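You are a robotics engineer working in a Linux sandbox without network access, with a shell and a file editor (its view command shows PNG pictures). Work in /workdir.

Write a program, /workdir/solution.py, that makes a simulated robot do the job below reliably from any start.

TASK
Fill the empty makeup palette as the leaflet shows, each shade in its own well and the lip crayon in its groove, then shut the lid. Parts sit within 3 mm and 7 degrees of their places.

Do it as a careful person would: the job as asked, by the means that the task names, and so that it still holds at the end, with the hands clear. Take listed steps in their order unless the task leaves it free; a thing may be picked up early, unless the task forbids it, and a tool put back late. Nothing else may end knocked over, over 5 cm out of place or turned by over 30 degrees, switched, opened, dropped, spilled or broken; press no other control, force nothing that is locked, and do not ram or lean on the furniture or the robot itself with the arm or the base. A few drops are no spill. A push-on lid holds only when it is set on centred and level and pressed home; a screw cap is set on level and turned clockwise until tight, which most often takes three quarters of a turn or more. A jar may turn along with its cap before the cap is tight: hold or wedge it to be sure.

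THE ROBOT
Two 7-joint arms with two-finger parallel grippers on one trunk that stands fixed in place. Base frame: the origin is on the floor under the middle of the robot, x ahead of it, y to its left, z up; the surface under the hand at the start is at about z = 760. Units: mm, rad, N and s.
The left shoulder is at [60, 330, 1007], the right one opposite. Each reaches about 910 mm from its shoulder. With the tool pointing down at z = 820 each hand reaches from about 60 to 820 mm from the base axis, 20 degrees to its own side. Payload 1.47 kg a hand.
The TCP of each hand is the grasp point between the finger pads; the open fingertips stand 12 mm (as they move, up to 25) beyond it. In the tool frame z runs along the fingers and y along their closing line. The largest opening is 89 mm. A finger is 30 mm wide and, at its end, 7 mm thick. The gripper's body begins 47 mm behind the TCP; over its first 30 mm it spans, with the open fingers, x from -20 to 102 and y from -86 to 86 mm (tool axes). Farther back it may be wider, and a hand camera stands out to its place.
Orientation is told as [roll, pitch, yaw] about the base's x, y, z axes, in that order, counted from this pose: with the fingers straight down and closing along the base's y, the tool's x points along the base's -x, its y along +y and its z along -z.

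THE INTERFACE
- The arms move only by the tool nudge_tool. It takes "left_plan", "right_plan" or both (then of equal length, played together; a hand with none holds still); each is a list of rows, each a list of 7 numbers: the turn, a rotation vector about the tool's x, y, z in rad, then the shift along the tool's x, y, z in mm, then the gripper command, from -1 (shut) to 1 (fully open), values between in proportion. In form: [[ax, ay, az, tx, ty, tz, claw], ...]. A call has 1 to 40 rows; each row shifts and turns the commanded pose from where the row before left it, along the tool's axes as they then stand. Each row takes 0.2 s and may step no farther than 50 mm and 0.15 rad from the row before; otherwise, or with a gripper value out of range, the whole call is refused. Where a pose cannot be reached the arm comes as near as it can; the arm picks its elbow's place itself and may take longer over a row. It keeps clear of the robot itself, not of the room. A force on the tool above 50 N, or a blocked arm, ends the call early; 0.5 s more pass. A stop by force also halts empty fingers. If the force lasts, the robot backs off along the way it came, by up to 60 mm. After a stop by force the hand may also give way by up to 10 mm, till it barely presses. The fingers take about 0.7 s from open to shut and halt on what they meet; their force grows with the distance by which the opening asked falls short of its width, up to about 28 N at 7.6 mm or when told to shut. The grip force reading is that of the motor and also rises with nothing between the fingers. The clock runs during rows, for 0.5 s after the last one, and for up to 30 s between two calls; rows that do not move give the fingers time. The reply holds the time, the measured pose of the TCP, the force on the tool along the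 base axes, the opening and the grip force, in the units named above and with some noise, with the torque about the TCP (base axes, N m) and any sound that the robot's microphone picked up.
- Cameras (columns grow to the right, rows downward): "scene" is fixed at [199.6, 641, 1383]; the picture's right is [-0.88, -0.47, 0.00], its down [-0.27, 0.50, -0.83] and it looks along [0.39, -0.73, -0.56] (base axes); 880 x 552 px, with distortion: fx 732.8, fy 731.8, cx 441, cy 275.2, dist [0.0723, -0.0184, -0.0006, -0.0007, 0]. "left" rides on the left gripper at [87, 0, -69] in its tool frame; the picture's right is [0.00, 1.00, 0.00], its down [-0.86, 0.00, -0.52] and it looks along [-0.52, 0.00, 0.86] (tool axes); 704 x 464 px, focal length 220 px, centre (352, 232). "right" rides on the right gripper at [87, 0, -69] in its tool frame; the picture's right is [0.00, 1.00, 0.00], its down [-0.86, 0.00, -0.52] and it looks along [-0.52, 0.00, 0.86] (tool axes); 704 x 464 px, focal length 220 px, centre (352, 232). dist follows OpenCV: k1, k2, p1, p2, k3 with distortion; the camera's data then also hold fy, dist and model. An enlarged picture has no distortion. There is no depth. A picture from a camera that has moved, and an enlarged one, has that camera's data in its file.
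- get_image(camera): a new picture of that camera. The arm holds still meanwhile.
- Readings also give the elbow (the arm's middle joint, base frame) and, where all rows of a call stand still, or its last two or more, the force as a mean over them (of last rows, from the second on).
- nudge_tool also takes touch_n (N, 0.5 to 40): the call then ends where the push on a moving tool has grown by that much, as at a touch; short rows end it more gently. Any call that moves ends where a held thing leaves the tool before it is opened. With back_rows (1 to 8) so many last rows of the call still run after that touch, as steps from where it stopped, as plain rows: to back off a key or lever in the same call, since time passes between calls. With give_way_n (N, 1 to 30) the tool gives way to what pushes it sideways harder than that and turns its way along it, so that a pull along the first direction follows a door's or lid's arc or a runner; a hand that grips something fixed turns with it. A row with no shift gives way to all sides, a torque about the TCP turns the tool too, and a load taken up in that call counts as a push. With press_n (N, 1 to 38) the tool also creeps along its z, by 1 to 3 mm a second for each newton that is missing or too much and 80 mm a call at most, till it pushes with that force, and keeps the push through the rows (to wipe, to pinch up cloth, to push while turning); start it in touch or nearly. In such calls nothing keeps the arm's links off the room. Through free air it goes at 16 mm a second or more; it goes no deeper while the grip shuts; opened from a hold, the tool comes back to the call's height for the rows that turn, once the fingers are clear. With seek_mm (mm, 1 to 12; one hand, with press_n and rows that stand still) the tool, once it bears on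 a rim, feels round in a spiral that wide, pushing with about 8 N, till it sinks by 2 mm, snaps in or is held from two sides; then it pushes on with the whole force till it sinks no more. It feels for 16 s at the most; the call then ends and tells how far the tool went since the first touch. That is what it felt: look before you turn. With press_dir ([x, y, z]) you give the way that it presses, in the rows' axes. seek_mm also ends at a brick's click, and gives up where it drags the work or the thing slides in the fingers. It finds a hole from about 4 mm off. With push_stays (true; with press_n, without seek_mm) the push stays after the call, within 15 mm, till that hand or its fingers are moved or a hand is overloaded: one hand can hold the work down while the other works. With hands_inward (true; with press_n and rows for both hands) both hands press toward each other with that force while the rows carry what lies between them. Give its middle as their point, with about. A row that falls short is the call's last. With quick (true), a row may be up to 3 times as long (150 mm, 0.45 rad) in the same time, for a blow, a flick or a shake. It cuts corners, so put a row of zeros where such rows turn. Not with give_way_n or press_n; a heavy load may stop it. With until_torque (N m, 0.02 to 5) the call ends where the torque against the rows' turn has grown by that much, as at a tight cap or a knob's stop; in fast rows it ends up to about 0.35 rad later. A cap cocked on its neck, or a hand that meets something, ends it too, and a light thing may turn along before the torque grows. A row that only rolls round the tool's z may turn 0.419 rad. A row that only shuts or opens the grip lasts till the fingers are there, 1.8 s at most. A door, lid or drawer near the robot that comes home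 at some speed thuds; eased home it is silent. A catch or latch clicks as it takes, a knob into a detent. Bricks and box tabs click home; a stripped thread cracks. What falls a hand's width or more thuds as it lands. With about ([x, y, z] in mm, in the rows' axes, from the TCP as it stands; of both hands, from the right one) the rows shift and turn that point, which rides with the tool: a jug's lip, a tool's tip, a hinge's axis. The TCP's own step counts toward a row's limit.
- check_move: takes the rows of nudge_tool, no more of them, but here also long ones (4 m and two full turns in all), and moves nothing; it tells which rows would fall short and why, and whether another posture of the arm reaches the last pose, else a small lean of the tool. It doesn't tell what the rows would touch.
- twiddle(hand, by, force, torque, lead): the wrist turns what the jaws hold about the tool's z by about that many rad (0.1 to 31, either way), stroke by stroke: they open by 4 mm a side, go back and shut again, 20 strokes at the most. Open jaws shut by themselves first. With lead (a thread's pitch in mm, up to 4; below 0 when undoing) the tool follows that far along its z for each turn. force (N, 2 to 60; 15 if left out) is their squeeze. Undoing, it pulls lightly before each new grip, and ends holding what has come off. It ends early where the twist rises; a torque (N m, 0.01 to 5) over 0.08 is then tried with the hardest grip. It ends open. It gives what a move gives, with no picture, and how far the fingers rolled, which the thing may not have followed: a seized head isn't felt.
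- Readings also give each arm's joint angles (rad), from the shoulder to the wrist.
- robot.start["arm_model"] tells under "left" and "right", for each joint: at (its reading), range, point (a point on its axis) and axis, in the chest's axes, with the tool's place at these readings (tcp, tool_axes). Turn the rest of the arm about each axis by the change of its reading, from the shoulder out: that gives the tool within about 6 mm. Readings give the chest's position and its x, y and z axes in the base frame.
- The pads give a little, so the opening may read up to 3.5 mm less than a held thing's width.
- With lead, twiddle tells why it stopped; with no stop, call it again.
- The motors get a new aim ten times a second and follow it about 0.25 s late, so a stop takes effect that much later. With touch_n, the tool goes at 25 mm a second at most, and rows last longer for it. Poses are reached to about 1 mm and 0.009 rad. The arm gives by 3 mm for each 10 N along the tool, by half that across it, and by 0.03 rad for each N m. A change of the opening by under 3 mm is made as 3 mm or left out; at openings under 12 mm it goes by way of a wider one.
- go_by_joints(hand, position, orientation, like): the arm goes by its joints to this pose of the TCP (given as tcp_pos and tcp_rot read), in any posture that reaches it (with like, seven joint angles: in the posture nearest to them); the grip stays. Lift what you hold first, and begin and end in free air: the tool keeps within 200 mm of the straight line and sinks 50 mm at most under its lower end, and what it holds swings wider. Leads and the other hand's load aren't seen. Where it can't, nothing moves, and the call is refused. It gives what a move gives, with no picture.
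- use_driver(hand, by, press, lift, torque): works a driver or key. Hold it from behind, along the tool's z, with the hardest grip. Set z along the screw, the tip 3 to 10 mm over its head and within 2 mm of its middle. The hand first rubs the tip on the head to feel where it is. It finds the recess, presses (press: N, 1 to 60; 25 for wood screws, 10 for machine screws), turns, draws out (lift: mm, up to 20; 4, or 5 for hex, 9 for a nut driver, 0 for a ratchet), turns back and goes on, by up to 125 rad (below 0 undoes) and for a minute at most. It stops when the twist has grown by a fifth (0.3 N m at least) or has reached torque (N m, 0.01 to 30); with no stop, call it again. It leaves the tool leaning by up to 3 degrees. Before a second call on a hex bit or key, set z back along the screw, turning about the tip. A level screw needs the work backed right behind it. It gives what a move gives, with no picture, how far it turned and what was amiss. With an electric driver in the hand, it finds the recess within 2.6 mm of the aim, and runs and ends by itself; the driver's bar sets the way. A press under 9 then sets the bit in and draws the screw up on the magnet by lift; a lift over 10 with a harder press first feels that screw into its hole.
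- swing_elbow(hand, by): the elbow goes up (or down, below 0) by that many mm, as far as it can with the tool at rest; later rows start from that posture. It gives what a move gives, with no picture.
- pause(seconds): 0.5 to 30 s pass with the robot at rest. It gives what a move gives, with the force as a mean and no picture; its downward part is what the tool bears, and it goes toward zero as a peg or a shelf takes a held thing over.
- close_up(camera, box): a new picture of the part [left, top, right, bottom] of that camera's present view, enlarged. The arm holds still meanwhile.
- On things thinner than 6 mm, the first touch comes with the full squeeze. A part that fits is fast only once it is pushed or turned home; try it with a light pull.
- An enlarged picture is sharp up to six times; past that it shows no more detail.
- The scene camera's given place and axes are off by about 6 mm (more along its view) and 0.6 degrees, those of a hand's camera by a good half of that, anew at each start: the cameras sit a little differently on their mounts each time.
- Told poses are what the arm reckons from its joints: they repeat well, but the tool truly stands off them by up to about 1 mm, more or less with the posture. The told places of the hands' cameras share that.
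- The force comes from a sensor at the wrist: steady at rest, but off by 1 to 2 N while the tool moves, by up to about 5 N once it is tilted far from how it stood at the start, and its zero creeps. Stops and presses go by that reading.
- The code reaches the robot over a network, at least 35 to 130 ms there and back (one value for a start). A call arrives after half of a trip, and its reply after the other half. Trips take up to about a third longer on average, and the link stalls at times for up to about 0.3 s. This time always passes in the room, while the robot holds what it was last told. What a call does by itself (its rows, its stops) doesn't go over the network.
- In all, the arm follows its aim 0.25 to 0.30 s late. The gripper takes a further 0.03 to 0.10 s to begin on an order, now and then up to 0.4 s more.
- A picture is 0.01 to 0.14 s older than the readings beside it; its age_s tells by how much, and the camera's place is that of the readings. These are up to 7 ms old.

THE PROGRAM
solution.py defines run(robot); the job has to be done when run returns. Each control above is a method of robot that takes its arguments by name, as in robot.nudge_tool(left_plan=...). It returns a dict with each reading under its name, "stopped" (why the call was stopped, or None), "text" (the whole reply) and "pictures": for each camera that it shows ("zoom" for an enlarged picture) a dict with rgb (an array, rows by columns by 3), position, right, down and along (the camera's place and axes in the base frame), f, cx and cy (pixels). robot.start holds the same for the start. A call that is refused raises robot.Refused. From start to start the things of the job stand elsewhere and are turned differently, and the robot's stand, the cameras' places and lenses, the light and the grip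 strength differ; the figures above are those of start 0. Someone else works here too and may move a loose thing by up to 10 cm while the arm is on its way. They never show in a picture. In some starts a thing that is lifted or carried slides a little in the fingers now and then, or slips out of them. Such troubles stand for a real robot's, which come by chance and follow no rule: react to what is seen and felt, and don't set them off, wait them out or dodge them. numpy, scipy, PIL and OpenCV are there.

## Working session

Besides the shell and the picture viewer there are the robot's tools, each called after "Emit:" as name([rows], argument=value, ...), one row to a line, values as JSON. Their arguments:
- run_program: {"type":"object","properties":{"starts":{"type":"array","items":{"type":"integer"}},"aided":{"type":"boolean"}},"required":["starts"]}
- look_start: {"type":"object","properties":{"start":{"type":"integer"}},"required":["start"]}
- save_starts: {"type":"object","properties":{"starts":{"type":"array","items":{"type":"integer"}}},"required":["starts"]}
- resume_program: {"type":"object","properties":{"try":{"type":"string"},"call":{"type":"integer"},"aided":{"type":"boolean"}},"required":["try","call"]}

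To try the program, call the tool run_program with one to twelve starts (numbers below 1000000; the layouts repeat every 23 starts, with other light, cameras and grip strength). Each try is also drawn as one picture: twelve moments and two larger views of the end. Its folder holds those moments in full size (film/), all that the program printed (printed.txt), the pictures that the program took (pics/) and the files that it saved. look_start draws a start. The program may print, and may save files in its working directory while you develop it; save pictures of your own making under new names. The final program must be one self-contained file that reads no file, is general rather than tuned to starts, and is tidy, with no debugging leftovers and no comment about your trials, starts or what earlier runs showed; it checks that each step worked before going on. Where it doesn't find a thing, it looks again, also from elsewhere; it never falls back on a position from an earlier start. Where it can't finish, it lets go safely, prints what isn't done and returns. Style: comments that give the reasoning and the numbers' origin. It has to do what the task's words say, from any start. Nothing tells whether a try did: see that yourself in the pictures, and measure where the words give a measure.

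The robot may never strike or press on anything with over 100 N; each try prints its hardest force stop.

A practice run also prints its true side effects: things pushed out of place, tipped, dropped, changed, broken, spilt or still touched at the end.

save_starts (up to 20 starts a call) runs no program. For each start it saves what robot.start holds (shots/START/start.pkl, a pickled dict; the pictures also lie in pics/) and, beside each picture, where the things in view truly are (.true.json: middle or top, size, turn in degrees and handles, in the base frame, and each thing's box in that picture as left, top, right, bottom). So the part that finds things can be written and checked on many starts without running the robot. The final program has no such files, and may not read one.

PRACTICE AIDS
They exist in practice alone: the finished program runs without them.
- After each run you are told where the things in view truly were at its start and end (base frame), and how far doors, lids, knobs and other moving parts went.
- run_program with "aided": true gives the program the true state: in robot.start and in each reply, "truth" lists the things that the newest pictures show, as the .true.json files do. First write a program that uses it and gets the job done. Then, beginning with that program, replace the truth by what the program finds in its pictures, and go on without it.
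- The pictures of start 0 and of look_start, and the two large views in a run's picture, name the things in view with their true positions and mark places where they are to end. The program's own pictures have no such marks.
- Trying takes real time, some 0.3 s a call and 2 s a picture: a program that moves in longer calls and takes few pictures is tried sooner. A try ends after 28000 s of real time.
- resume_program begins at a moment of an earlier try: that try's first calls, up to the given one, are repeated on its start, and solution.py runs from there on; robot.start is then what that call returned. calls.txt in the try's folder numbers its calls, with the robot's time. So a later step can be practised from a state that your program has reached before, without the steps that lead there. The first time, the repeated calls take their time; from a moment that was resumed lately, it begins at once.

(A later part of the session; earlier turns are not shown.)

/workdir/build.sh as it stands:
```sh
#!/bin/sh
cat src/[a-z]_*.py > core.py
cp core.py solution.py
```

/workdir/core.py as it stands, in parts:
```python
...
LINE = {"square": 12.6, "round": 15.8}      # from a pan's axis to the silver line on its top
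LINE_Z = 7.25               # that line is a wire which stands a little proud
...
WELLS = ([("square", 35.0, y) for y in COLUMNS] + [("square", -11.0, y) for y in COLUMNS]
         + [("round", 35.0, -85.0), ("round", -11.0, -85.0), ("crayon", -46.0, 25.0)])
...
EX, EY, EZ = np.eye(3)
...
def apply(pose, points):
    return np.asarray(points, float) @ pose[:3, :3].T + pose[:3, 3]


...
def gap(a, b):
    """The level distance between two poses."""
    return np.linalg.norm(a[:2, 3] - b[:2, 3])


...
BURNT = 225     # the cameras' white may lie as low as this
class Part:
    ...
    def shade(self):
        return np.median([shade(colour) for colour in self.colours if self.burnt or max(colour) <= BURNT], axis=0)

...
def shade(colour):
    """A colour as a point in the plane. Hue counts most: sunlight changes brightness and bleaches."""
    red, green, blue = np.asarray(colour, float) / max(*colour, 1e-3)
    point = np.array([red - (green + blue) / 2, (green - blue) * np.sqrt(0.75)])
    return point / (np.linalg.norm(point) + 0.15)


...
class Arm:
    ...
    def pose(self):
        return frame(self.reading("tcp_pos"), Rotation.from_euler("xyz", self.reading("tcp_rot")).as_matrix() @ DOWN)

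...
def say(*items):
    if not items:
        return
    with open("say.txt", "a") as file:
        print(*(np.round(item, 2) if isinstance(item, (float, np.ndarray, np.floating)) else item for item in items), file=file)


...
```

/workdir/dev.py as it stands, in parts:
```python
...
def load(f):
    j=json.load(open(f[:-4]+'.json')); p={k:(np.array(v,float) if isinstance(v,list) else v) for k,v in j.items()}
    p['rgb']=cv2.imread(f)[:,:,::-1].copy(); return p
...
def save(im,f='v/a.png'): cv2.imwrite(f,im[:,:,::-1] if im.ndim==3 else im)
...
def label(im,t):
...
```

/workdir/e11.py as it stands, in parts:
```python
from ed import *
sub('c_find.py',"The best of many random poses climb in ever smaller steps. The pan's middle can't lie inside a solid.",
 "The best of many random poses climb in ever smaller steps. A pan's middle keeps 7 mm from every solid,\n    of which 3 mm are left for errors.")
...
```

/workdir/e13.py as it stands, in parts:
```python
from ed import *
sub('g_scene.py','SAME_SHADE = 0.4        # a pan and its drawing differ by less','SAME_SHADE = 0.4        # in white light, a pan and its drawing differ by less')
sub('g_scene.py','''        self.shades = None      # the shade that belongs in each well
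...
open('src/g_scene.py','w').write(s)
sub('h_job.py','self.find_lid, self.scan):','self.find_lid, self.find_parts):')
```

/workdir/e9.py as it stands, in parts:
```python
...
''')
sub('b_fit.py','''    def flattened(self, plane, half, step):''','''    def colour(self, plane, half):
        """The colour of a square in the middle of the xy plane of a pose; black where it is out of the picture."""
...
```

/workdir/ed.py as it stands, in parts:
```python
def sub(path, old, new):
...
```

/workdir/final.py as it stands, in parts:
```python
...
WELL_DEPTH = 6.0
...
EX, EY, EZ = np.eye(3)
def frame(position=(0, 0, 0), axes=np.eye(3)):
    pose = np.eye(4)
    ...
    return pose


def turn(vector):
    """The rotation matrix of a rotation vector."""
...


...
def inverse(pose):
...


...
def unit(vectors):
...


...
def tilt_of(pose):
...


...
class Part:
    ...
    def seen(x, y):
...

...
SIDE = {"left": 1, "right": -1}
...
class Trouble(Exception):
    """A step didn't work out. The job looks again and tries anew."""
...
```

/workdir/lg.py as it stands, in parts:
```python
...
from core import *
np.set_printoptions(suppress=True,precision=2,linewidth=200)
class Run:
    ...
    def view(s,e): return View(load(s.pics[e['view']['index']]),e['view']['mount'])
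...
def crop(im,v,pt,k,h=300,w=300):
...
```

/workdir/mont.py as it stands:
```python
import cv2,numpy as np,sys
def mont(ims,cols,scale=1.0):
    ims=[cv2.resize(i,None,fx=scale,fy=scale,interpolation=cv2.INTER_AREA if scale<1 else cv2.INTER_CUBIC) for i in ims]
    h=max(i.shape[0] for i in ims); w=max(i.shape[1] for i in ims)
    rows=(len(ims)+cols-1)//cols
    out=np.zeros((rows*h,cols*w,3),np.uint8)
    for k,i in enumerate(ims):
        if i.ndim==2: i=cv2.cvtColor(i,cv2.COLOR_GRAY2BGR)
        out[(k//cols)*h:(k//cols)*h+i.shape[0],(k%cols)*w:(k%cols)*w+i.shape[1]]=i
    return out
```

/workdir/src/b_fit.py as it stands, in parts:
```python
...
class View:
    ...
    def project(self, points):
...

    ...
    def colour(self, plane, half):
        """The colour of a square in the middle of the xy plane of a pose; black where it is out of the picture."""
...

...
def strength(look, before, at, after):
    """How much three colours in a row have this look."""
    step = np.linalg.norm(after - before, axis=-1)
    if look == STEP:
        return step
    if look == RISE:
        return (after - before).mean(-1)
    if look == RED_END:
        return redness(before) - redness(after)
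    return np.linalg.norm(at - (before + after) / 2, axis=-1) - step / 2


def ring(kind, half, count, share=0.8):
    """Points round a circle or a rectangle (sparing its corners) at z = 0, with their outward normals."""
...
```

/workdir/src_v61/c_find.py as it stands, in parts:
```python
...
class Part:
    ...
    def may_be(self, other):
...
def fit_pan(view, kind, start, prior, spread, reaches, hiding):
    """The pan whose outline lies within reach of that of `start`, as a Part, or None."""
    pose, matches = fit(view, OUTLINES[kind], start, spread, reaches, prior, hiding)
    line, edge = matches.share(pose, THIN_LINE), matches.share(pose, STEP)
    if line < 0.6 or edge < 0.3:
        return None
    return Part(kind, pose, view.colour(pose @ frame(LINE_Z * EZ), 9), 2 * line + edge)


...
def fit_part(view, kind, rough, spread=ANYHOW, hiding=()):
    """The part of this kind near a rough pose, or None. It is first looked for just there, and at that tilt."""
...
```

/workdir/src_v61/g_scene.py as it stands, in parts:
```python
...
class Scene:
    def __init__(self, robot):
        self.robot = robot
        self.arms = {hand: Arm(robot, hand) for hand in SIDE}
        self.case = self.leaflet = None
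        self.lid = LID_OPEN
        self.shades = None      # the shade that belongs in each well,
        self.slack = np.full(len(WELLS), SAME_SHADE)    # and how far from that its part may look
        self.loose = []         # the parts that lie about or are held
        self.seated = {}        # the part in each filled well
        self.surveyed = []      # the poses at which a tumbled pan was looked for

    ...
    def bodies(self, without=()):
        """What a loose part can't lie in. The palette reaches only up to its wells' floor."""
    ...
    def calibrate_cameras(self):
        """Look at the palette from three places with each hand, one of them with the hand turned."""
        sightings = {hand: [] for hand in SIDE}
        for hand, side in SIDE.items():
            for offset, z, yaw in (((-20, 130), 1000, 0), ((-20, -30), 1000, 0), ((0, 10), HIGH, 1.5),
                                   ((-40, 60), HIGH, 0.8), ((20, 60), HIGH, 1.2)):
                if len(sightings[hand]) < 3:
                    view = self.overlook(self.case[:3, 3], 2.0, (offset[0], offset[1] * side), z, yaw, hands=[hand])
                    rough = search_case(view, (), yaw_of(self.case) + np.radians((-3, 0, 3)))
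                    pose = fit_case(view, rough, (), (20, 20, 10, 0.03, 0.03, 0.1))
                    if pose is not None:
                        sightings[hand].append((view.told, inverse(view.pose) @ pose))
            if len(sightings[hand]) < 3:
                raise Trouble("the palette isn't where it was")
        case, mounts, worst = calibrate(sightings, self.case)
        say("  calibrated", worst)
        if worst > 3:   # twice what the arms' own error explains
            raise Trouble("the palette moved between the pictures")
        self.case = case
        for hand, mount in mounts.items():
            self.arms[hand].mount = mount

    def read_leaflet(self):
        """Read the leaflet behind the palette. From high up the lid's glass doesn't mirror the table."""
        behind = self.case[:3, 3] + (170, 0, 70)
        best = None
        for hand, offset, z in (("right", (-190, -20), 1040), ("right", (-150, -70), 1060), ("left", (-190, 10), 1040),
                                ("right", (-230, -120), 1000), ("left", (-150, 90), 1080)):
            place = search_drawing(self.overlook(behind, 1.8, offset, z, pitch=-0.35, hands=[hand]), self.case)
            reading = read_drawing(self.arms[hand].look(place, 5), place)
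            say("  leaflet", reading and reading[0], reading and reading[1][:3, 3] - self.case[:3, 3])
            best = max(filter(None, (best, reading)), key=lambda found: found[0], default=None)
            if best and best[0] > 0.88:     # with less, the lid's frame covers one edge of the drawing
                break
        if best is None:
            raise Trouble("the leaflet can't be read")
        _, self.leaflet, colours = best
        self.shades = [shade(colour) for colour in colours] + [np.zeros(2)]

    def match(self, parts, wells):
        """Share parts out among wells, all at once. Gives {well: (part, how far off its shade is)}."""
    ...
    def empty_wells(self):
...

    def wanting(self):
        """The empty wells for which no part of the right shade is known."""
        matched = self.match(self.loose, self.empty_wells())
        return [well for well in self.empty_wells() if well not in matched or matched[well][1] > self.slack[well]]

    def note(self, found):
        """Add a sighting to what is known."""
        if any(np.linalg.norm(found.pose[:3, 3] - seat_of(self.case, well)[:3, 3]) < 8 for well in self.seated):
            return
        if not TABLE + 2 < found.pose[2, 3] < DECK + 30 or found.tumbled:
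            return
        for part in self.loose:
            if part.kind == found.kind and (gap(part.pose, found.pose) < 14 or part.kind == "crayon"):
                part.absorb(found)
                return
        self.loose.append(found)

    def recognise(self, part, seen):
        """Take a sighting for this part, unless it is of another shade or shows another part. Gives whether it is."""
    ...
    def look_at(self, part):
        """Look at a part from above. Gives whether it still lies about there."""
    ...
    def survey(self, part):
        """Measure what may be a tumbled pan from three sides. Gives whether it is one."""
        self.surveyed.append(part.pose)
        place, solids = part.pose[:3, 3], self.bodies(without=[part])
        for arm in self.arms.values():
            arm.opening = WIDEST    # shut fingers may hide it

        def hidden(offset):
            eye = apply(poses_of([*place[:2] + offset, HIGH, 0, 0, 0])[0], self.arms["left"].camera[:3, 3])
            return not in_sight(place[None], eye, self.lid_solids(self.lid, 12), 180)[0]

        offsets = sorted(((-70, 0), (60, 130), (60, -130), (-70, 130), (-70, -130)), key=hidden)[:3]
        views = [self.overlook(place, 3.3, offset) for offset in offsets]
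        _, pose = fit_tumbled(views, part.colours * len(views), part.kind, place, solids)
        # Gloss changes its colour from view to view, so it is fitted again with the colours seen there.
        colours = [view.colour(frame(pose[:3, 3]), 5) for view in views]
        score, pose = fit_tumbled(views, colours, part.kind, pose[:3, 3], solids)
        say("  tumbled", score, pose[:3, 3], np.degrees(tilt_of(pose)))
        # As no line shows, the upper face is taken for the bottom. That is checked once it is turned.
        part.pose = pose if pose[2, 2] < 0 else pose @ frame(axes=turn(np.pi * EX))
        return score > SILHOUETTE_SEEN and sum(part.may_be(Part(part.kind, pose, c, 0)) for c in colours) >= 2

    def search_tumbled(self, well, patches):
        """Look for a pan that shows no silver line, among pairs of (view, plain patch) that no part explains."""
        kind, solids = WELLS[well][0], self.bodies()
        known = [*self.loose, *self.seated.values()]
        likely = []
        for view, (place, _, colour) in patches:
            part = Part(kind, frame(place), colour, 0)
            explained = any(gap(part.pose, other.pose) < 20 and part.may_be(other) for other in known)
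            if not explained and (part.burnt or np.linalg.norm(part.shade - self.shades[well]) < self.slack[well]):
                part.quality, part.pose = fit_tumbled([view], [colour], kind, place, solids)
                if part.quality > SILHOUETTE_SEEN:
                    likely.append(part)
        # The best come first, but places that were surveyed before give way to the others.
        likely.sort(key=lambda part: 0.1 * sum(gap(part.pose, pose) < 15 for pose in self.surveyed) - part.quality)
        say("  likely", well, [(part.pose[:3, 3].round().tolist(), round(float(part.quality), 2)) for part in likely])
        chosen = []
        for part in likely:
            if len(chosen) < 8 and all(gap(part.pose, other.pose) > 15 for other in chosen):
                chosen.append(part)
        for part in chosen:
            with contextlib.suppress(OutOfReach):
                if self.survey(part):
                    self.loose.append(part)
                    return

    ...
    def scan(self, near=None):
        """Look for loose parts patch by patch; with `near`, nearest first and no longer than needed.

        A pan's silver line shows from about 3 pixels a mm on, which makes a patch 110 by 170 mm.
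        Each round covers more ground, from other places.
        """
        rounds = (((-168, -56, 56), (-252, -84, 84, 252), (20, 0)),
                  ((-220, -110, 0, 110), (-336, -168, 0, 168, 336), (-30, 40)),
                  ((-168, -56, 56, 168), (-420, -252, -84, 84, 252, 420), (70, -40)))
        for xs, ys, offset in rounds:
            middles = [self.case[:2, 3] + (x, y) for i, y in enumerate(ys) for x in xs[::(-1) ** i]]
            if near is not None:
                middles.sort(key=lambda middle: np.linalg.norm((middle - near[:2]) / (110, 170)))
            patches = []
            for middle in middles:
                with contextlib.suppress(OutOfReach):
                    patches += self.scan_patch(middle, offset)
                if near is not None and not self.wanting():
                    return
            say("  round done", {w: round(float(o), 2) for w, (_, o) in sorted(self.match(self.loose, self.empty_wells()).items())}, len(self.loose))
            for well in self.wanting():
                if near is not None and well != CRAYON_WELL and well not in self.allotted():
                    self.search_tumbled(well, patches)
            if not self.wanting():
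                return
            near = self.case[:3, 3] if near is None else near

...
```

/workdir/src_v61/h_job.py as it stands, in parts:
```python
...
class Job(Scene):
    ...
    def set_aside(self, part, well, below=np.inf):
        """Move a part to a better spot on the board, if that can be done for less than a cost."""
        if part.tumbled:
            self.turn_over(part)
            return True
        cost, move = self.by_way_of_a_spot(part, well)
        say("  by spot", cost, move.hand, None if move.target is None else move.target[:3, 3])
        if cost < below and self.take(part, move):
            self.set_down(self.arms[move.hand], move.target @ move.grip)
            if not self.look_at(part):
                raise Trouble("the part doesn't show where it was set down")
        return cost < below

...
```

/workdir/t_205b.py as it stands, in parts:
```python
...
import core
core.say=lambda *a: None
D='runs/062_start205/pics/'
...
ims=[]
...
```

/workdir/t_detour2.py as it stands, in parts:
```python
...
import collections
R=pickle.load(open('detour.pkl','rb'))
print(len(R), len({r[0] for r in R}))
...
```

```bash
cd /workdir; cat > t_detour3.py <<'E'
from lg import *
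R=pickle.load(open('detour.pkl','rb')); ims=[]
def draw(r,e,kind,pose,text):
    v=r.view(e); im=cv2.resize(v.rgb.astype(np.uint8),None,fx=2,fy=2,interpolation=cv2.INTER_CUBIC)
    pts,_=ring(kind,(LINE[kind],)*2,24,1.0)
    for p in v.project(apply(pose,pts+LINE_Z*EZ)): cv2.circle(im,tuple(((p+.5)*2).astype(int).tolist()),1,(0,255,0),-1)
    c=crop(im[::-1,::-1],v,pose[:3,3],2,130,130); c=np.ascontiguousarray(c); cv2.putText(c,text,(2,14),0,0.45,(255,255,0),1); ims.append(c)
for d,i,what,by,res,truth,kind in R:
    a,b=res
    if what=='part' and ((a is None)!=(b is None) or (a and np.linalg.norm((a[0]-b[0])[:3,3])>1.5)):
        r=Run(d[5:-9])
        for n,x in (('old',a),('new',b)):
            if x: draw(r,r.log[i],kind,x[0],f"{d[5:-9]} {i} {n} {x[1]:.2f}")
    if what=='search':
        for k,p,q in b:
            if not any(k==k2 and gap(p,p2)<6 for k2,p2,_ in a):
                r=Run(d[5:-9]); draw(r,r.log[i],k,p,f"{d[5:-9]} {i} S {q:.2f}")
save(mont(ims,6),'v/a.png'); print(len(ims))
E
python3 t_detour3.py 2>&1 | tail -3; sed -i 's/^core.say=lambda \*a: None/core.say=lambda *a: None\nimport t_detour; core.strength=t_detour.new/' t_205b.py; cp v/a.png v/b.png; python3 t_205b.py 2>&1 | head -12
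```

```text
29
048_zoom.png [ 355.  114. 1031.] 71 0.86 0.79 [229.92  77.07  82.55] [np.float64(2.92)]
089_zoom.png [ 367.  213. 1030.] 72 0.95 0.69 [220.72  75.6   80.78] [np.float64(2.98)]
118_zoom.png [ 253.  237. 1030.] 72 1.0 0.98 [225.01  79.38  84.16] [np.float64(2.98)]
234_zoom.png [ 404.   73. 1031.] 72 0.86 0.71 [216.59  70.53  75.92] [np.float64(2.37)]
505_zoom.png [ 354.  112. 1031.] 72 0.78 0.74 [224.59  74.5   80.26] [np.float64(2.91)]
527_zoom.png [ 284.  149. 1032.] 72 0.98 1.0 [190.69  60.61  64.63] [np.float64(3.0)]
529_zoom.png [ 417.  255. 1031.] 72 1.0 0.5 [219.6   73.28  77.59] [np.float64(2.97)]
531_zoom.png [ 415.   19. 1031.] 72 0.89 0.86 [209.14  68.28  72.43] [np.float64(2.53)]
632_zoom.png [ 383.  100. 1031.] 5 0.0 0.0 [179.44 161.42 139.32] []
634_zoom.png [ 334.  140. 1030.] 0 0.0 0.0 [196.08 176.32 150.77] []
636_zoom.png [ 433.   59. 1030.] 7 0.0 0.02 [163.28 146.17 124.71] []
650_zoom.png [ 383.   99. 1031.] 0 0.0 0.0 [176.68 158.75 135.8 ] []
```

View /workdir/v/b.png

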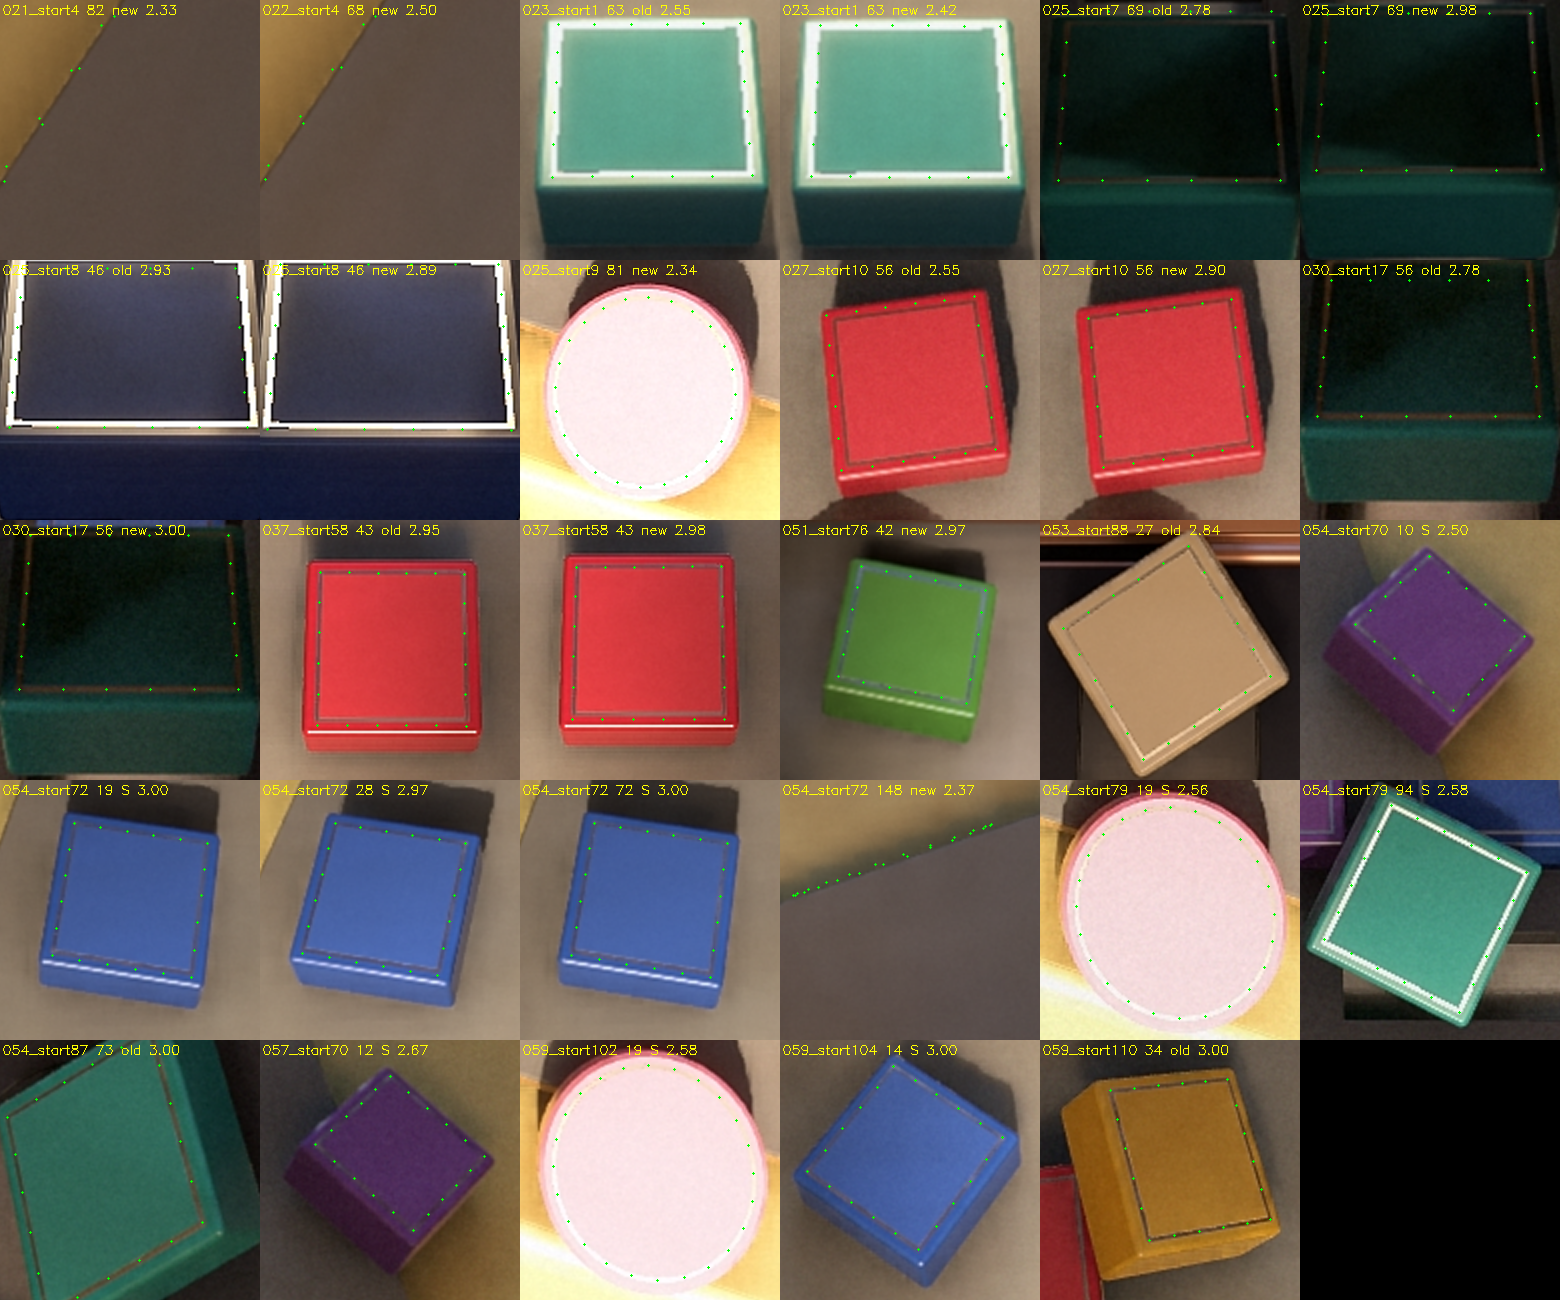

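```bash
cd /workdir; cat > t_wb3.py <<'E'
from lg import *
D=pickle.load(open('wb.pkl','rb'))
N='cream ochre brown red purple blue teal green pink orange'.split()
rows=[]
for R in D:
    if len(R['parts'])!=10: continue
    P=[]
    for p in R['parts']:
        raw=np.array([c for _,c in p['c']]); burnt=raw.max(1).min()>BURNT
        P.append((p['kind'],burnt,np.median([shade(c) for h,c in p['c'] if burnt or max(c)<=BURNT],axis=0),raw))
    S=[shade(c) for c in R['cols']]
    C=np.array([[np.square(s-S[w]).sum()*(0.25 if b else 1)+100*(k!=WELLS[w][0]) for w in range(10)] for k,b,s,_ in P])
    i,j=linear_sum_assignment(C); best=C[i,j].sum(); sec=[]
    for a,b in zip(i,j):
        C2=C.copy(); C2[a,b]=1e3; u,v=linear_sum_assignment(C2); sec.append((C2[u,v].sum()-best,[k for k in range(10) if v[k]!=j[k]]))
    m,ks=min(sec)
    rows.append((m,R['d'][9:],[(N[j[k]],P[k][2].round(2).tolist(),S[j[k]].round(2).tolist(),P[k][3].round().astype(int).tolist()) for k in ks]))
for r in sorted(rows)[:7]: print(round(r[0],3),r[1],*r[2],sep='\n    ')
E
python3 t_wb3.py 2>&1 | cut -c1-220
```

```text
0.008
    start50
    ('cream', [0.56, 0.34], [0.34, 0.34], [[209, 176, 140]])
    ('ochre', [0.66, 0.47], [0.58, 0.51], [[254, 175, 63]])
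0.01
    start103
    ('cream', [0.56, 0.29], [0.3, 0.36], [[212, 178, 149], [194, 163, 137]])
    ('ochre', [0.68, 0.46], [0.56, 0.51], [[227, 147, 48], [227, 148, 48]])
0.012
    start17
    ('cream', [0.55, 0.29], [0.31, 0.33], [[145, 123, 104], [144, 121, 101]])
    ('ochre', [0.55, 0.58], [0.57, 0.5], [[255, 213, 82]])
0.012
    start102
    ('ochre', [0.57, 0.35], [0.57, 0.51], [[232, 194, 149], [209, 174, 135]])
    ('cream', [0.45, 0.56], [0.36, 0.35], [[238, 222, 140]])
0.013
    start79
    ('ochre', [0.56, 0.36], [0.58, 0.5], [[199, 168, 132], [193, 163, 126]])
    ('cream', [0.46, 0.58], [0.36, 0.36], [[255, 240, 145], [243, 222, 130]])
0.015
    start110
    ('cream', [0.52, 0.39], [0.4, 0.32], [[240, 210, 165]])
    ('ochre', [0.53, 0.56], [0.59, 0.49], [[243, 211, 112]])
0.016
    start87
    ('cream', [0.55, 0.38], [0.38, 0.33], [[244, 208, 162]])
    ('ochre', [0.55, 0.54], [0.57, 0.52], [[238, 201, 103]])
```

```bash
cd /workdir; cat > t_wb4.py <<'E'
from lg import *
D=[R for R in pickle.load(open('wb.pkl','rb')) if len(R['parts'])==10]
def table(R,W,mode,power,parts):
    mean=np.mean(list(W.values()),0)**power
    P=[]
    for p in parts:
        raw=np.array([c for _,c in p['c']]); burnt=raw.max(1).min()>BURNT
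        P.append((p['kind'],burnt,np.median([shade(c/(W[h]**power if mode=='cam' else 1)) for h,c in p['c'] if burnt or max(c)<=BURNT],axis=0)))
    S=[shade(c*(mean if mode=='leaf' else 1)) for c in R['cols']]
    return np.array([[np.square(s-S[w]).sum()*(0.25 if b else 1)+100*(k!=WELLS[w][0]) for w in range(10)] for k,b,s in P]),np.array([p[1] for p in P])
for mode,power in (('none',0),('cam',.6),('cam',.8),('leaf',.4),('leaf',.6),('leaf',.8),('leaf',1)):
    margins=[];offs=[];near=0;risk=[]
    for R in D:
        W={h:np.median([c/c.mean() for c in f],axis=0) for h,f in R['floors'].items()}
        truth=linear_sum_assignment(table(R,W,'cam',.6,R['parts'])[0])[1]
        def margin(C):
            best=C[range(10),truth].sum(); m=9
            for a in range(10):
                C2=C.copy(); C2[a,truth[a]]=1e3; u,v=linear_sum_assignment(C2); m=min(m,C2[u,v].sum()-best)
            return m
        C,b=table(R,W,mode,power,R['parts']); margins.append(margin(C)); offs.append(np.sqrt(C[range(10),truth][~b]).max()); near+=((C.argmin(1)!=truth)&~b).sum()
        parts=[dict(p,c=[('left',np.array([238,222,140.]))]) if t==1 else p for p,t in zip(R['parts'],truth)]
        risk.append(margin(table(R,W,mode,power,parts)[0]))
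    print(mode,power,'margin',np.sort(margins)[:4].round(3),np.median(margins).round(3),'off',np.round(np.percentile(offs,[50,100]),2),'not nearest',near,'risk wrong',(np.array(risk)<0).sum(),np.min(risk).round(3))
print([ (np.median([c/c.mean() for c in R['floors']['left']],0)/np.median([c/c.mean() for c in R['floors']['right']],0)).round(2).tolist() for R in D[:12]])
E
sed -i 's/precision=2/precision=3/' lg.py; python3 t_wb4.py 2>&1 | cut -c1-400
```

```text
none 0 margin [-0.013 -0.012  0.008  0.01 ] 0.087 off [0.21 0.37] not nearest 21 risk wrong 7 -0.016
cam 0.6 margin [0.027 0.027 0.03  0.031] 0.105 off [0.17 0.29] not nearest 0 risk wrong 1 -0.005
cam 0.8 margin [0.035 0.036 0.038 0.053] 0.112 off [0.22 0.59] not nearest 0 risk wrong 1 -0.01
leaf 0.4 margin [0.011 0.012 0.013 0.013] 0.049 off [0.17 0.28] not nearest 2 risk wrong 0 0.007
leaf 0.6 margin [0.01  0.011 0.014 0.016] 0.04 off [0.25 0.37] not nearest 0 risk wrong 0 0.006
leaf 0.8 margin [0.009 0.01  0.012 0.016] 0.035 off [0.35 0.49] not nearest 0 risk wrong 0 0.006
leaf 1 margin [0.008 0.009 0.011 0.015] 0.032 off [0.44 0.59] not nearest 3 risk wrong 0 0.005
[[1.0199999809265137, 0.9900000095367432, 0.9800000190734863], [1.0, 0.9900000095367432, 1.0], [1.0499999523162842, 0.9800000190734863, 0.9599999785423279], [0.9700000286102295, 1.0099999904632568, 1.0299999713897705], [0.9800000190734863, 1.0099999904632568, 1.0199999809265137], [0.9900000095367432, 1.0, 1.0099999904632568], [1.0299999713897705, 0.9900000095367432, 0.9700000286102295], [1.0, 0.99
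```

```bash
cd /workdir; python3 - <<'E'
from ed import sub
sub('b_fit.py','''    return np.linalg.norm(at - (before + after) / 2, axis=-1) - step / 2
''','''    # A line is a detour between its two sides, which gloss may make quite unlike each other.
    return (np.linalg.norm(at - before, axis=-1) + np.linalg.norm(after - at, axis=-1) - step) / 2
''')
sub('c_find.py','''    if line < 0.6 or edge < 0.3:
''','''    facing = unit(view.eye - pose[:3, 3]) @ pose[:3, 2]     # seen edge-on, the line would fit any straight edge
    if line < 0.6 or edge < 0.3 or facing < 0.15:
''')
sub('g_scene.py','''        self.shades = None      # the shade that belongs in each well,
''','''        self.light = None       # its colour on the table
        self.shades = None      # the shade that belongs in each well,
''')
sub('g_scene.py','''        sightings = {hand: [] for hand in SIDE}
''','''        sightings, floors = {hand: [] for hand in SIDE}, []
''')
sub('g_scene.py','''inverse(view.pose) @ pose))
''','''inverse(view.pose) @ pose))
                        floors += [view.colour(pose @ frame((x, y, -WELL_DEPTH)), 8) for _, x, y in WELLS[:10]]
''')
sub('g_scene.py','''        self.case = case
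        for hand, mount''','''        self.case = case
        # The wells' floors are a warm grey: about half of their tint is the light's.
        self.light = np.sqrt(np.median(unit(np.array(floors)), axis=0))
        for hand, mount''')
sub('g_scene.py','[shade(colour) for colour in colours] +','[shade(colour * self.light) for colour in colours] +')
sub('g_scene.py','''    def wanting(self):
        """The empty wells for which no part of the right shade is known."""
        matched = self.match(self.loose, self.empty_wells())
''','''    def wanting(self, besides=()):
        """The empty wells for which no part of the right shade is known."""
        matched = self.match([*self.loose, *besides], self.empty_wells())
''')
sub('g_scene.py','''        self.loose.append(found)

''','''        alike = [part for part in self.loose if part.kind == found.kind and part.may_be(found) and not part.tumbled]
        self.loose.append(found)
        for part in alike:      # it may be a known one that someone has moved, by up to 100 mm
            if gap(part.pose, found.pose) < 115 and not self.look_at(part):
                say("  gone from", part.pose[:3, 3])
                self.loose.remove(part)

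''')
sub('g_scene.py','''        # As no line shows, the upper face is taken for the bottom. That is checked once it is turned.
        part.pose = pose if pose[2, 2] < 0 else pose @ frame(axes=turn(np.pi * EX))
''','''
        def shows_line(way):
            return any(seen and gap(seen.pose, way) < 6 for seen in (fit_part(view, part.kind, way) for view in views))

        # Its top is the face that shows the line. If none does, it is the lower one; that is checked once it is turned.
        ways = sorted((pose, pose @ frame(axes=turn(np.pi * EX))), key=lambda way: way[2, 2])
        part.pose = next(filter(shows_line, ways), ways[0])
        say("  top", np.degrees(tilt_of(part.pose)), [shows_line(way) for way in ways])
''')
sub('g_scene.py','"""Measure what may be a tumbled pan from three sides. Gives whether it is one."""','"""Measure what may be a pan, lying any way up, from three sides. Gives whether it is one."""')
sub('g_scene.py','''    def search_tumbled(self, well, patches):''','''    def search_tumbled(self, kind, patches):''')
sub('g_scene.py','''        kind, solids = WELLS[well][0], self.bodies()
        known = [*self.loose, *self.seated.values()]
''','''        solids, known = self.bodies(), [*self.loose, *self.seated.values()]
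''')
sub('g_scene.py','''            if not explained and (part.burnt or np.linalg.norm(part.shade - self.shades[well]) < self.slack[well]):
''','''            # While a pan is missing, one of a like shade may stand in for it, so it is tried against all wells.
            if not explained and (part.burnt or len(self.wanting([part])) < len(self.wanting())):
''')
sub('g_scene.py','say("  likely", well,','say("  likely", kind,')
sub('g_scene.py','self.search_tumbled(well, patches)','self.search_tumbled(WELLS[well][0], patches)')
sub('h_job.py','''        if not self.look_at(part):
            raise Trouble("the pan doesn't show face up")''','''        if not self.look_at(part) and not self.survey(part):
            raise Trouble("the pan doesn't show where it was turned")''')
E
./build.sh; python3 names.py; ./final.sh; awk 'length>120' final.py; cat x_drop.py; grep -n "SAME_SHADE" src/*.py; sed -i "s/('leaf',.4),/('leaf',.4),('leaf',.5),/" t_wb4.py; python3 t_wb4.py | grep "leaf 0.5"
```

```text
unused []


# ---- experiment: drop parts on the way ----
_travel, _rng, _dropped = Arm.travel, None, {}
P_DROP, P_TUMBLE, MOST = 0.45, 0.5, 5


def _dropping(self, route, step):
    global _rng
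    if _rng is None:
        _rng = np.random.default_rng(int(abs(self.first_view.rgb.sum())) + SALT)
    if self.part is None or sum(_dropped.values()) >= MOST or _rng.random() > (0.8 if self.part.kind == "crayon" and not _dropped.get("crayon") else P_DROP):
        return _travel(self, route, step)
    legs = [between(a, b, step, 0.12)[1:] for a, b in zip([self.aim, *route], route)]
    leg = _rng.choice(len(legs), p=np.array([len(x) for x in legs]) / sum(len(x) for x in legs))
    _travel(self, route[:leg], step)
    stances, k = legs[leg], _rng.integers(len(legs[leg]))
    spin = self.part.kind != "crayon" and _rng.random() < P_TUMBLE
    _dropped[self.part.kind] = _dropped.get(self.part.kind, 0) + (self.part.kind != "crayon" or 0.01)
    if spin:    # let it go at a steep lean, so that it tumbles
        self.play(list(stances[:k + 1]) + [stances[k]] * 2)
        pose = self.pose
        goal = stance_of(self.hand, shifted(pose @ frame(axes=turn(-_rng.uniform(0.6, 0.95) * EY)), 12 * EZ), self.reading("joint angles")[6])
        if np.isfinite(strain(self.hand, goal)[0]) and room_round(between(self.aim, goal, 5, 0.05), hand_points(45), JOB[0].solids(without=[self.part], margin=4)).min() > 3:
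            self.move(goal, 30, rest=2)
        self.open_to(60)
    else:
        poses = poses_of([self.aim, *stances[:k + 3]][:41])
        steps = [inverse(a) @ b for a, b in zip(poses, poses[1:])]
        rows = [np.r_[turn_vector(s[:3, :3]), s[:3, 3], -1 if i < k else 2 * (breadth(self.part.kind) + 10) / WIDEST - 1].tolist() for i, s in enumerate(steps)]
        self.reply = self.robot.nudge_tool(**{self.hand + "_plan": rows})
        self.aim, self.opening = self.stance, 50
    self.open_to(0)
    say("DROP", self.part.kind, spin, self.pose[:3, 3], self.width, self.reply["time"])
    raise Trouble("dropped on purpose")


JOB, SALT = [], 1
_init = Job.__init__
Job.__init__ = lambda self, robot: (JOB.append(self), _init(self, robot))[1]
Arm.travel = _dropping
_overlook = Scene.overlook


def _capped(self, *a, **k):
    if max(arm.reply["time"] for arm in self.arms.values()) > 3200:
        raise RuntimeError("harness time cap")
    return _overlook(self, *a, **k)


Scene.overlook = _capped
src/g_scene.py:8:SAME_SHADE = 0.4        # in white light, a pan and its drawing differ by less
src/g_scene.py:20:        self.slack = np.full(len(WELLS), SAME_SHADE)    # and how far from that its part may look
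src/g_scene.py:333:            self.slack[well] = max(SAME_SHADE, off + 0.15)
leaf 0.5 margin [0.011 0.012 0.015 0.015] 0.043 off [0.21 0.32] not nearest 1 risk wrong 0 0.007
```

```bash
cd /workdir; ./build.sh; tail -5 solution.py
```

```text
    Arm.look = _dev_look
    try:
        _run(robot)
    finally:
        pickle.dump(LOG, open("dump.pkl", "wb"))
```

Emit:
run_program(starts=[205])

```text
start 205: the program ran to its end; ended at 571 s after 378 calls; force stops 0; side effects: none; picture: runs/063_start205/film.png
truly, at the start (base frame, mm): refill case middle [587.0, 30.0, 773.0], turned -90.0 degrees; eyeshadow refill middle [459.0, -208.0, 773.0], turned 4.0 degrees; eyeshadow refill middle [581.0, 306.0, 771.0], turned -103.0 degrees; eyeshadow refill middle [618.0, -230.0, 773.0], turned 115.0 degrees; eyeshadow refill middle [440.0, 151.0, 773.0], turned 7.0 degrees; eyeshadow refill middle [484.0, 30.0, 773.0], turned -18.0 degrees; eyeshadow refill middle [493.0, 225.0, 773.0], turned 137.0 degrees; eyeshadow refill middle [585.0, 200.0, 773.0], turned 52.0 degrees; eyeshadow refill middle [676.0, -244.0, 772.0], turned -32.0 degrees; blush refill middle [492.0, 303.0, 772.0], turned 108.0 degrees; blush refill middle [583.0, -172.0, 773.0], turned -2.0 degrees; lip crayon middle [447.0, -72.0, 773.0], turned 117.0 degrees; project board middle [552.0, 30.0, 765.0], turned -90.0 degrees; bangle middle [592.0, 413.0, 765.0], turned -56.0 degrees; refill case lid middle [696.0, 30.0, 833.0], turned to 120.0 degrees (shut 0.0, open 120.0)
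truly, at the end (base frame, mm): refill case middle [587.0, 29.0, 773.0], turned -90.0 degrees; eyeshadow refill middle [622.0, 118.0, 781.0], turned 0.0 degrees; eyeshadow refill middle [622.0, 75.0, 781.0], turned 180.0 degrees; eyeshadow refill middle [622.0, 33.0, 781.0], turned -180.0 degrees; eyeshadow refill middle [622.0, -8.0, 781.0], turned 0.0 degrees; eyeshadow refill middle [577.0, 117.0, 781.0], turned 0.0 degrees; eyeshadow refill middle [577.0, 75.0, 781.0], turned 180.0 degrees; eyeshadow refill middle [577.0, 33.0, 781.0], turned 90.0 degrees; eyeshadow refill middle [576.0, -9.0, 781.0], turned -1.0 degrees; blush refill middle [622.0, -56.0, 781.0], turned 32.0 degrees; blush refill middle [576.0, -56.0, 781.0], turned -2.0 degrees; lip crayon middle [541.0, 54.0, 781.0], turned 90.0 degrees; bangle middle [592.0, 413.0, 765.0], turned -56.0 degrees; swatch card middle [715.0, -410.0, 760.0], turned -84.0 degrees; palette lid middle [745.0, -515.0, 771.0], turned to -0.0 degrees (shut 0.0, open 135.0); eyeshadow palette middle [745.0, -515.0, 764.0], turned -35.0 degrees
truly, parts that move: refill case lid turns from 0 (shut) to 120 (open) degrees: 120 at the start, -0 to 120 on the way, -0 at the end; palette lid turns from 0 (shut) to 135 (open) degrees: -0 at the start, -0 to -0 on the way, -0 at the end; mirror light knob turns from 0 (shut) to 120 (open) degrees: 0 at the start, 0 to 0 on the way, 0 at the end
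```

```bash
cd /workdir; grep -v "^   case\|  seat\|   in\|  press\|stir" runs/063_start205/say.txt | cut -c1-170 | head -70; python3 - <<'E'
import cv2
from mont import mont
from dev import label
ims=[label(cv2.imread(f'runs/062_start205/pics/{n}_zoom.png'),n) for n in ('610','638','040','675')]
cv2.imwrite('v/a.png',mont(ims,2))
E
```

```text
  calibrated 1.39
  leaflet 1.0 [148.38 -75.87  42.26]
  lid seen 120.32 0.79
  round done {0: 0.08, 1: 0.06, 2: 0.1, 3: 0.05, 4: 0.1, 5: 0.07, 6: 0.1, 7: 0.25, 8: 0.07, 9: 0.05, 10: 0.0} 11
case [587.01  29.39 780.  ] 0.05 [array([0.94, 1.1 , 3.82]), array([ 2.73,  2.25, -6.  ])]
well 0 [ 458.72 -208.59  772.47] [ 0.04 -0.07] False 67.9 50.2
  direct 1.1 left 42.0
  take left [ 459.89 -208.22  773.  ] change [-0.29  1.19  0.53] [0.02 0.29 0.07] 3.0
  held [ 0.09 -0.89  0.32] [0.05 0.05 0.12] 2.9
well 1 [581.08 305.6  772.05] [ 0.06 -0.01] False 92.6 97.0
  direct 2.32 left 42.0
  take left [581.5  306.16 771.52] change [ 0.27  0.76 -0.34] [-0.36 -0.98 -0.28] 3.0
  held [-0.05  0.73 -2.71] [-0.92  0.17 -0.02] 2.86
well 2 [ 617.78 -230.68  770.92] [ 0.07 -0.08] False 124.8 127.8
  direct 1.53 right 42.0
  take right [ 617.72 -230.7   772.7 ] change [ 0.05 -0.02  1.77] [ 0.35 -0.01  0.12] 3.0
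  held [ 0.06 -0.54  0.6 ] [-0.23 -0.24  0.15] 2.84
well 3 [439.96 150.67 772.97] [ 0.02 -0.05] False 124.8 156.9
  direct 1.32 left 42.0
  take left [441.07 150.81 772.33] change [-0.    1.09 -0.69] [ 0.85 -0.59  0.04] 3.0
  held [ 0.18 -0.44  0.  ] [-4.22  0.1   0.05] 2.97
well 4 [484.21  29.   772.91] [-0.02 -0.1 ] False 182.3 160.1
  direct 1.16 left 42.0
  take left [483.27  29.55 773.  ] change [0.23 1.06 0.08] [-0.41  0.55  0.15] 2.84
  held [ 0.26  0.43 -0.85] [-0.7  -0.33 -0.17] 2.55
well 5 [493.21 223.98 771.45] [-0.06 -0.04] False 212.1 215.1
  direct 1.28 left 42.0
  take left [493.85 224.85 772.96] change [-0.14  1.04  1.53] [ 1.11 -1.25 -0.01] 3.0
  held [ 0.15  1.16 -1.19] [0.14 0.16 0.17] 3.0
well 6 [586.42 199.04 771.29] [-0.09 -0.04] False 247.6 250.6
  direct 1.26 left 42.0
  take left [585.88 200.11 772.72] change [-1.06  0.55  1.43] [-1.53  0.05 -0.35] 3.0
  held [-0.05  0.4  -0.43] [-0.15  0.1   0.11] 3.0
well 7 [ 675.83 -244.98  770.23] [-0.25  0.02] False 291.1 298.9
  direct 2.04 right 42.0
  take right [ 675.62 -244.03  771.72] change [-0.89  1.    1.17] [0.27 0.99 0.25] 3.0
  held [0.42 0.17 0.31] [-0.09 -0.38  0.42] 2.95
well 8 [491.85 302.83 772.72] [ 0.04 -0.06] False 351.1 341.4
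  direct 2.46 left 48.0
  take left [492.22 303.56 772.42] change [ 0.16  0.85 -0.03] [ 0.35 -0.19  0.  ] 3.0
  held [0.21 0.88 0.19] [ 0.45  0.09 -0.  ] 2.92
well 9 [ 582.93 -172.46  772.7 ] [ 0.04 -0.02] False 385.3 341.4
  direct 1.01 right 48.0
  take right [ 582.41 -172.27  772.84] change [0.2  0.52 0.14] [-0.14  0.6   0.  ] 3.0
  held [ 0.24  0.14 -0.81] [ 0.71 -0.3  -0.  ] 2.84
well 10 [446.69 -72.53 773.16] [0. 0.] False 433.0 424.0
  direct 2.89 left 26.0
  take left [446.7  -72.28 772.8 ] change [ 0.12  0.22 -0.36] [-0.28  0.    0.2 ] 2.92
  held [0.12 0.64 1.68] [0.02 0.   0.07] 2.52
lid left [752.66  31.64 915.67  -0.    -0.14  -0.33] [560.19  31.7  852.12  -0.    -0.14  -0.33]
  swung 46 47 [0.8, 0.4, -1.2]
lid press left [531.32  29.41 816.26  -0.     0.    -0.  ]
    heard: click 560.3
```

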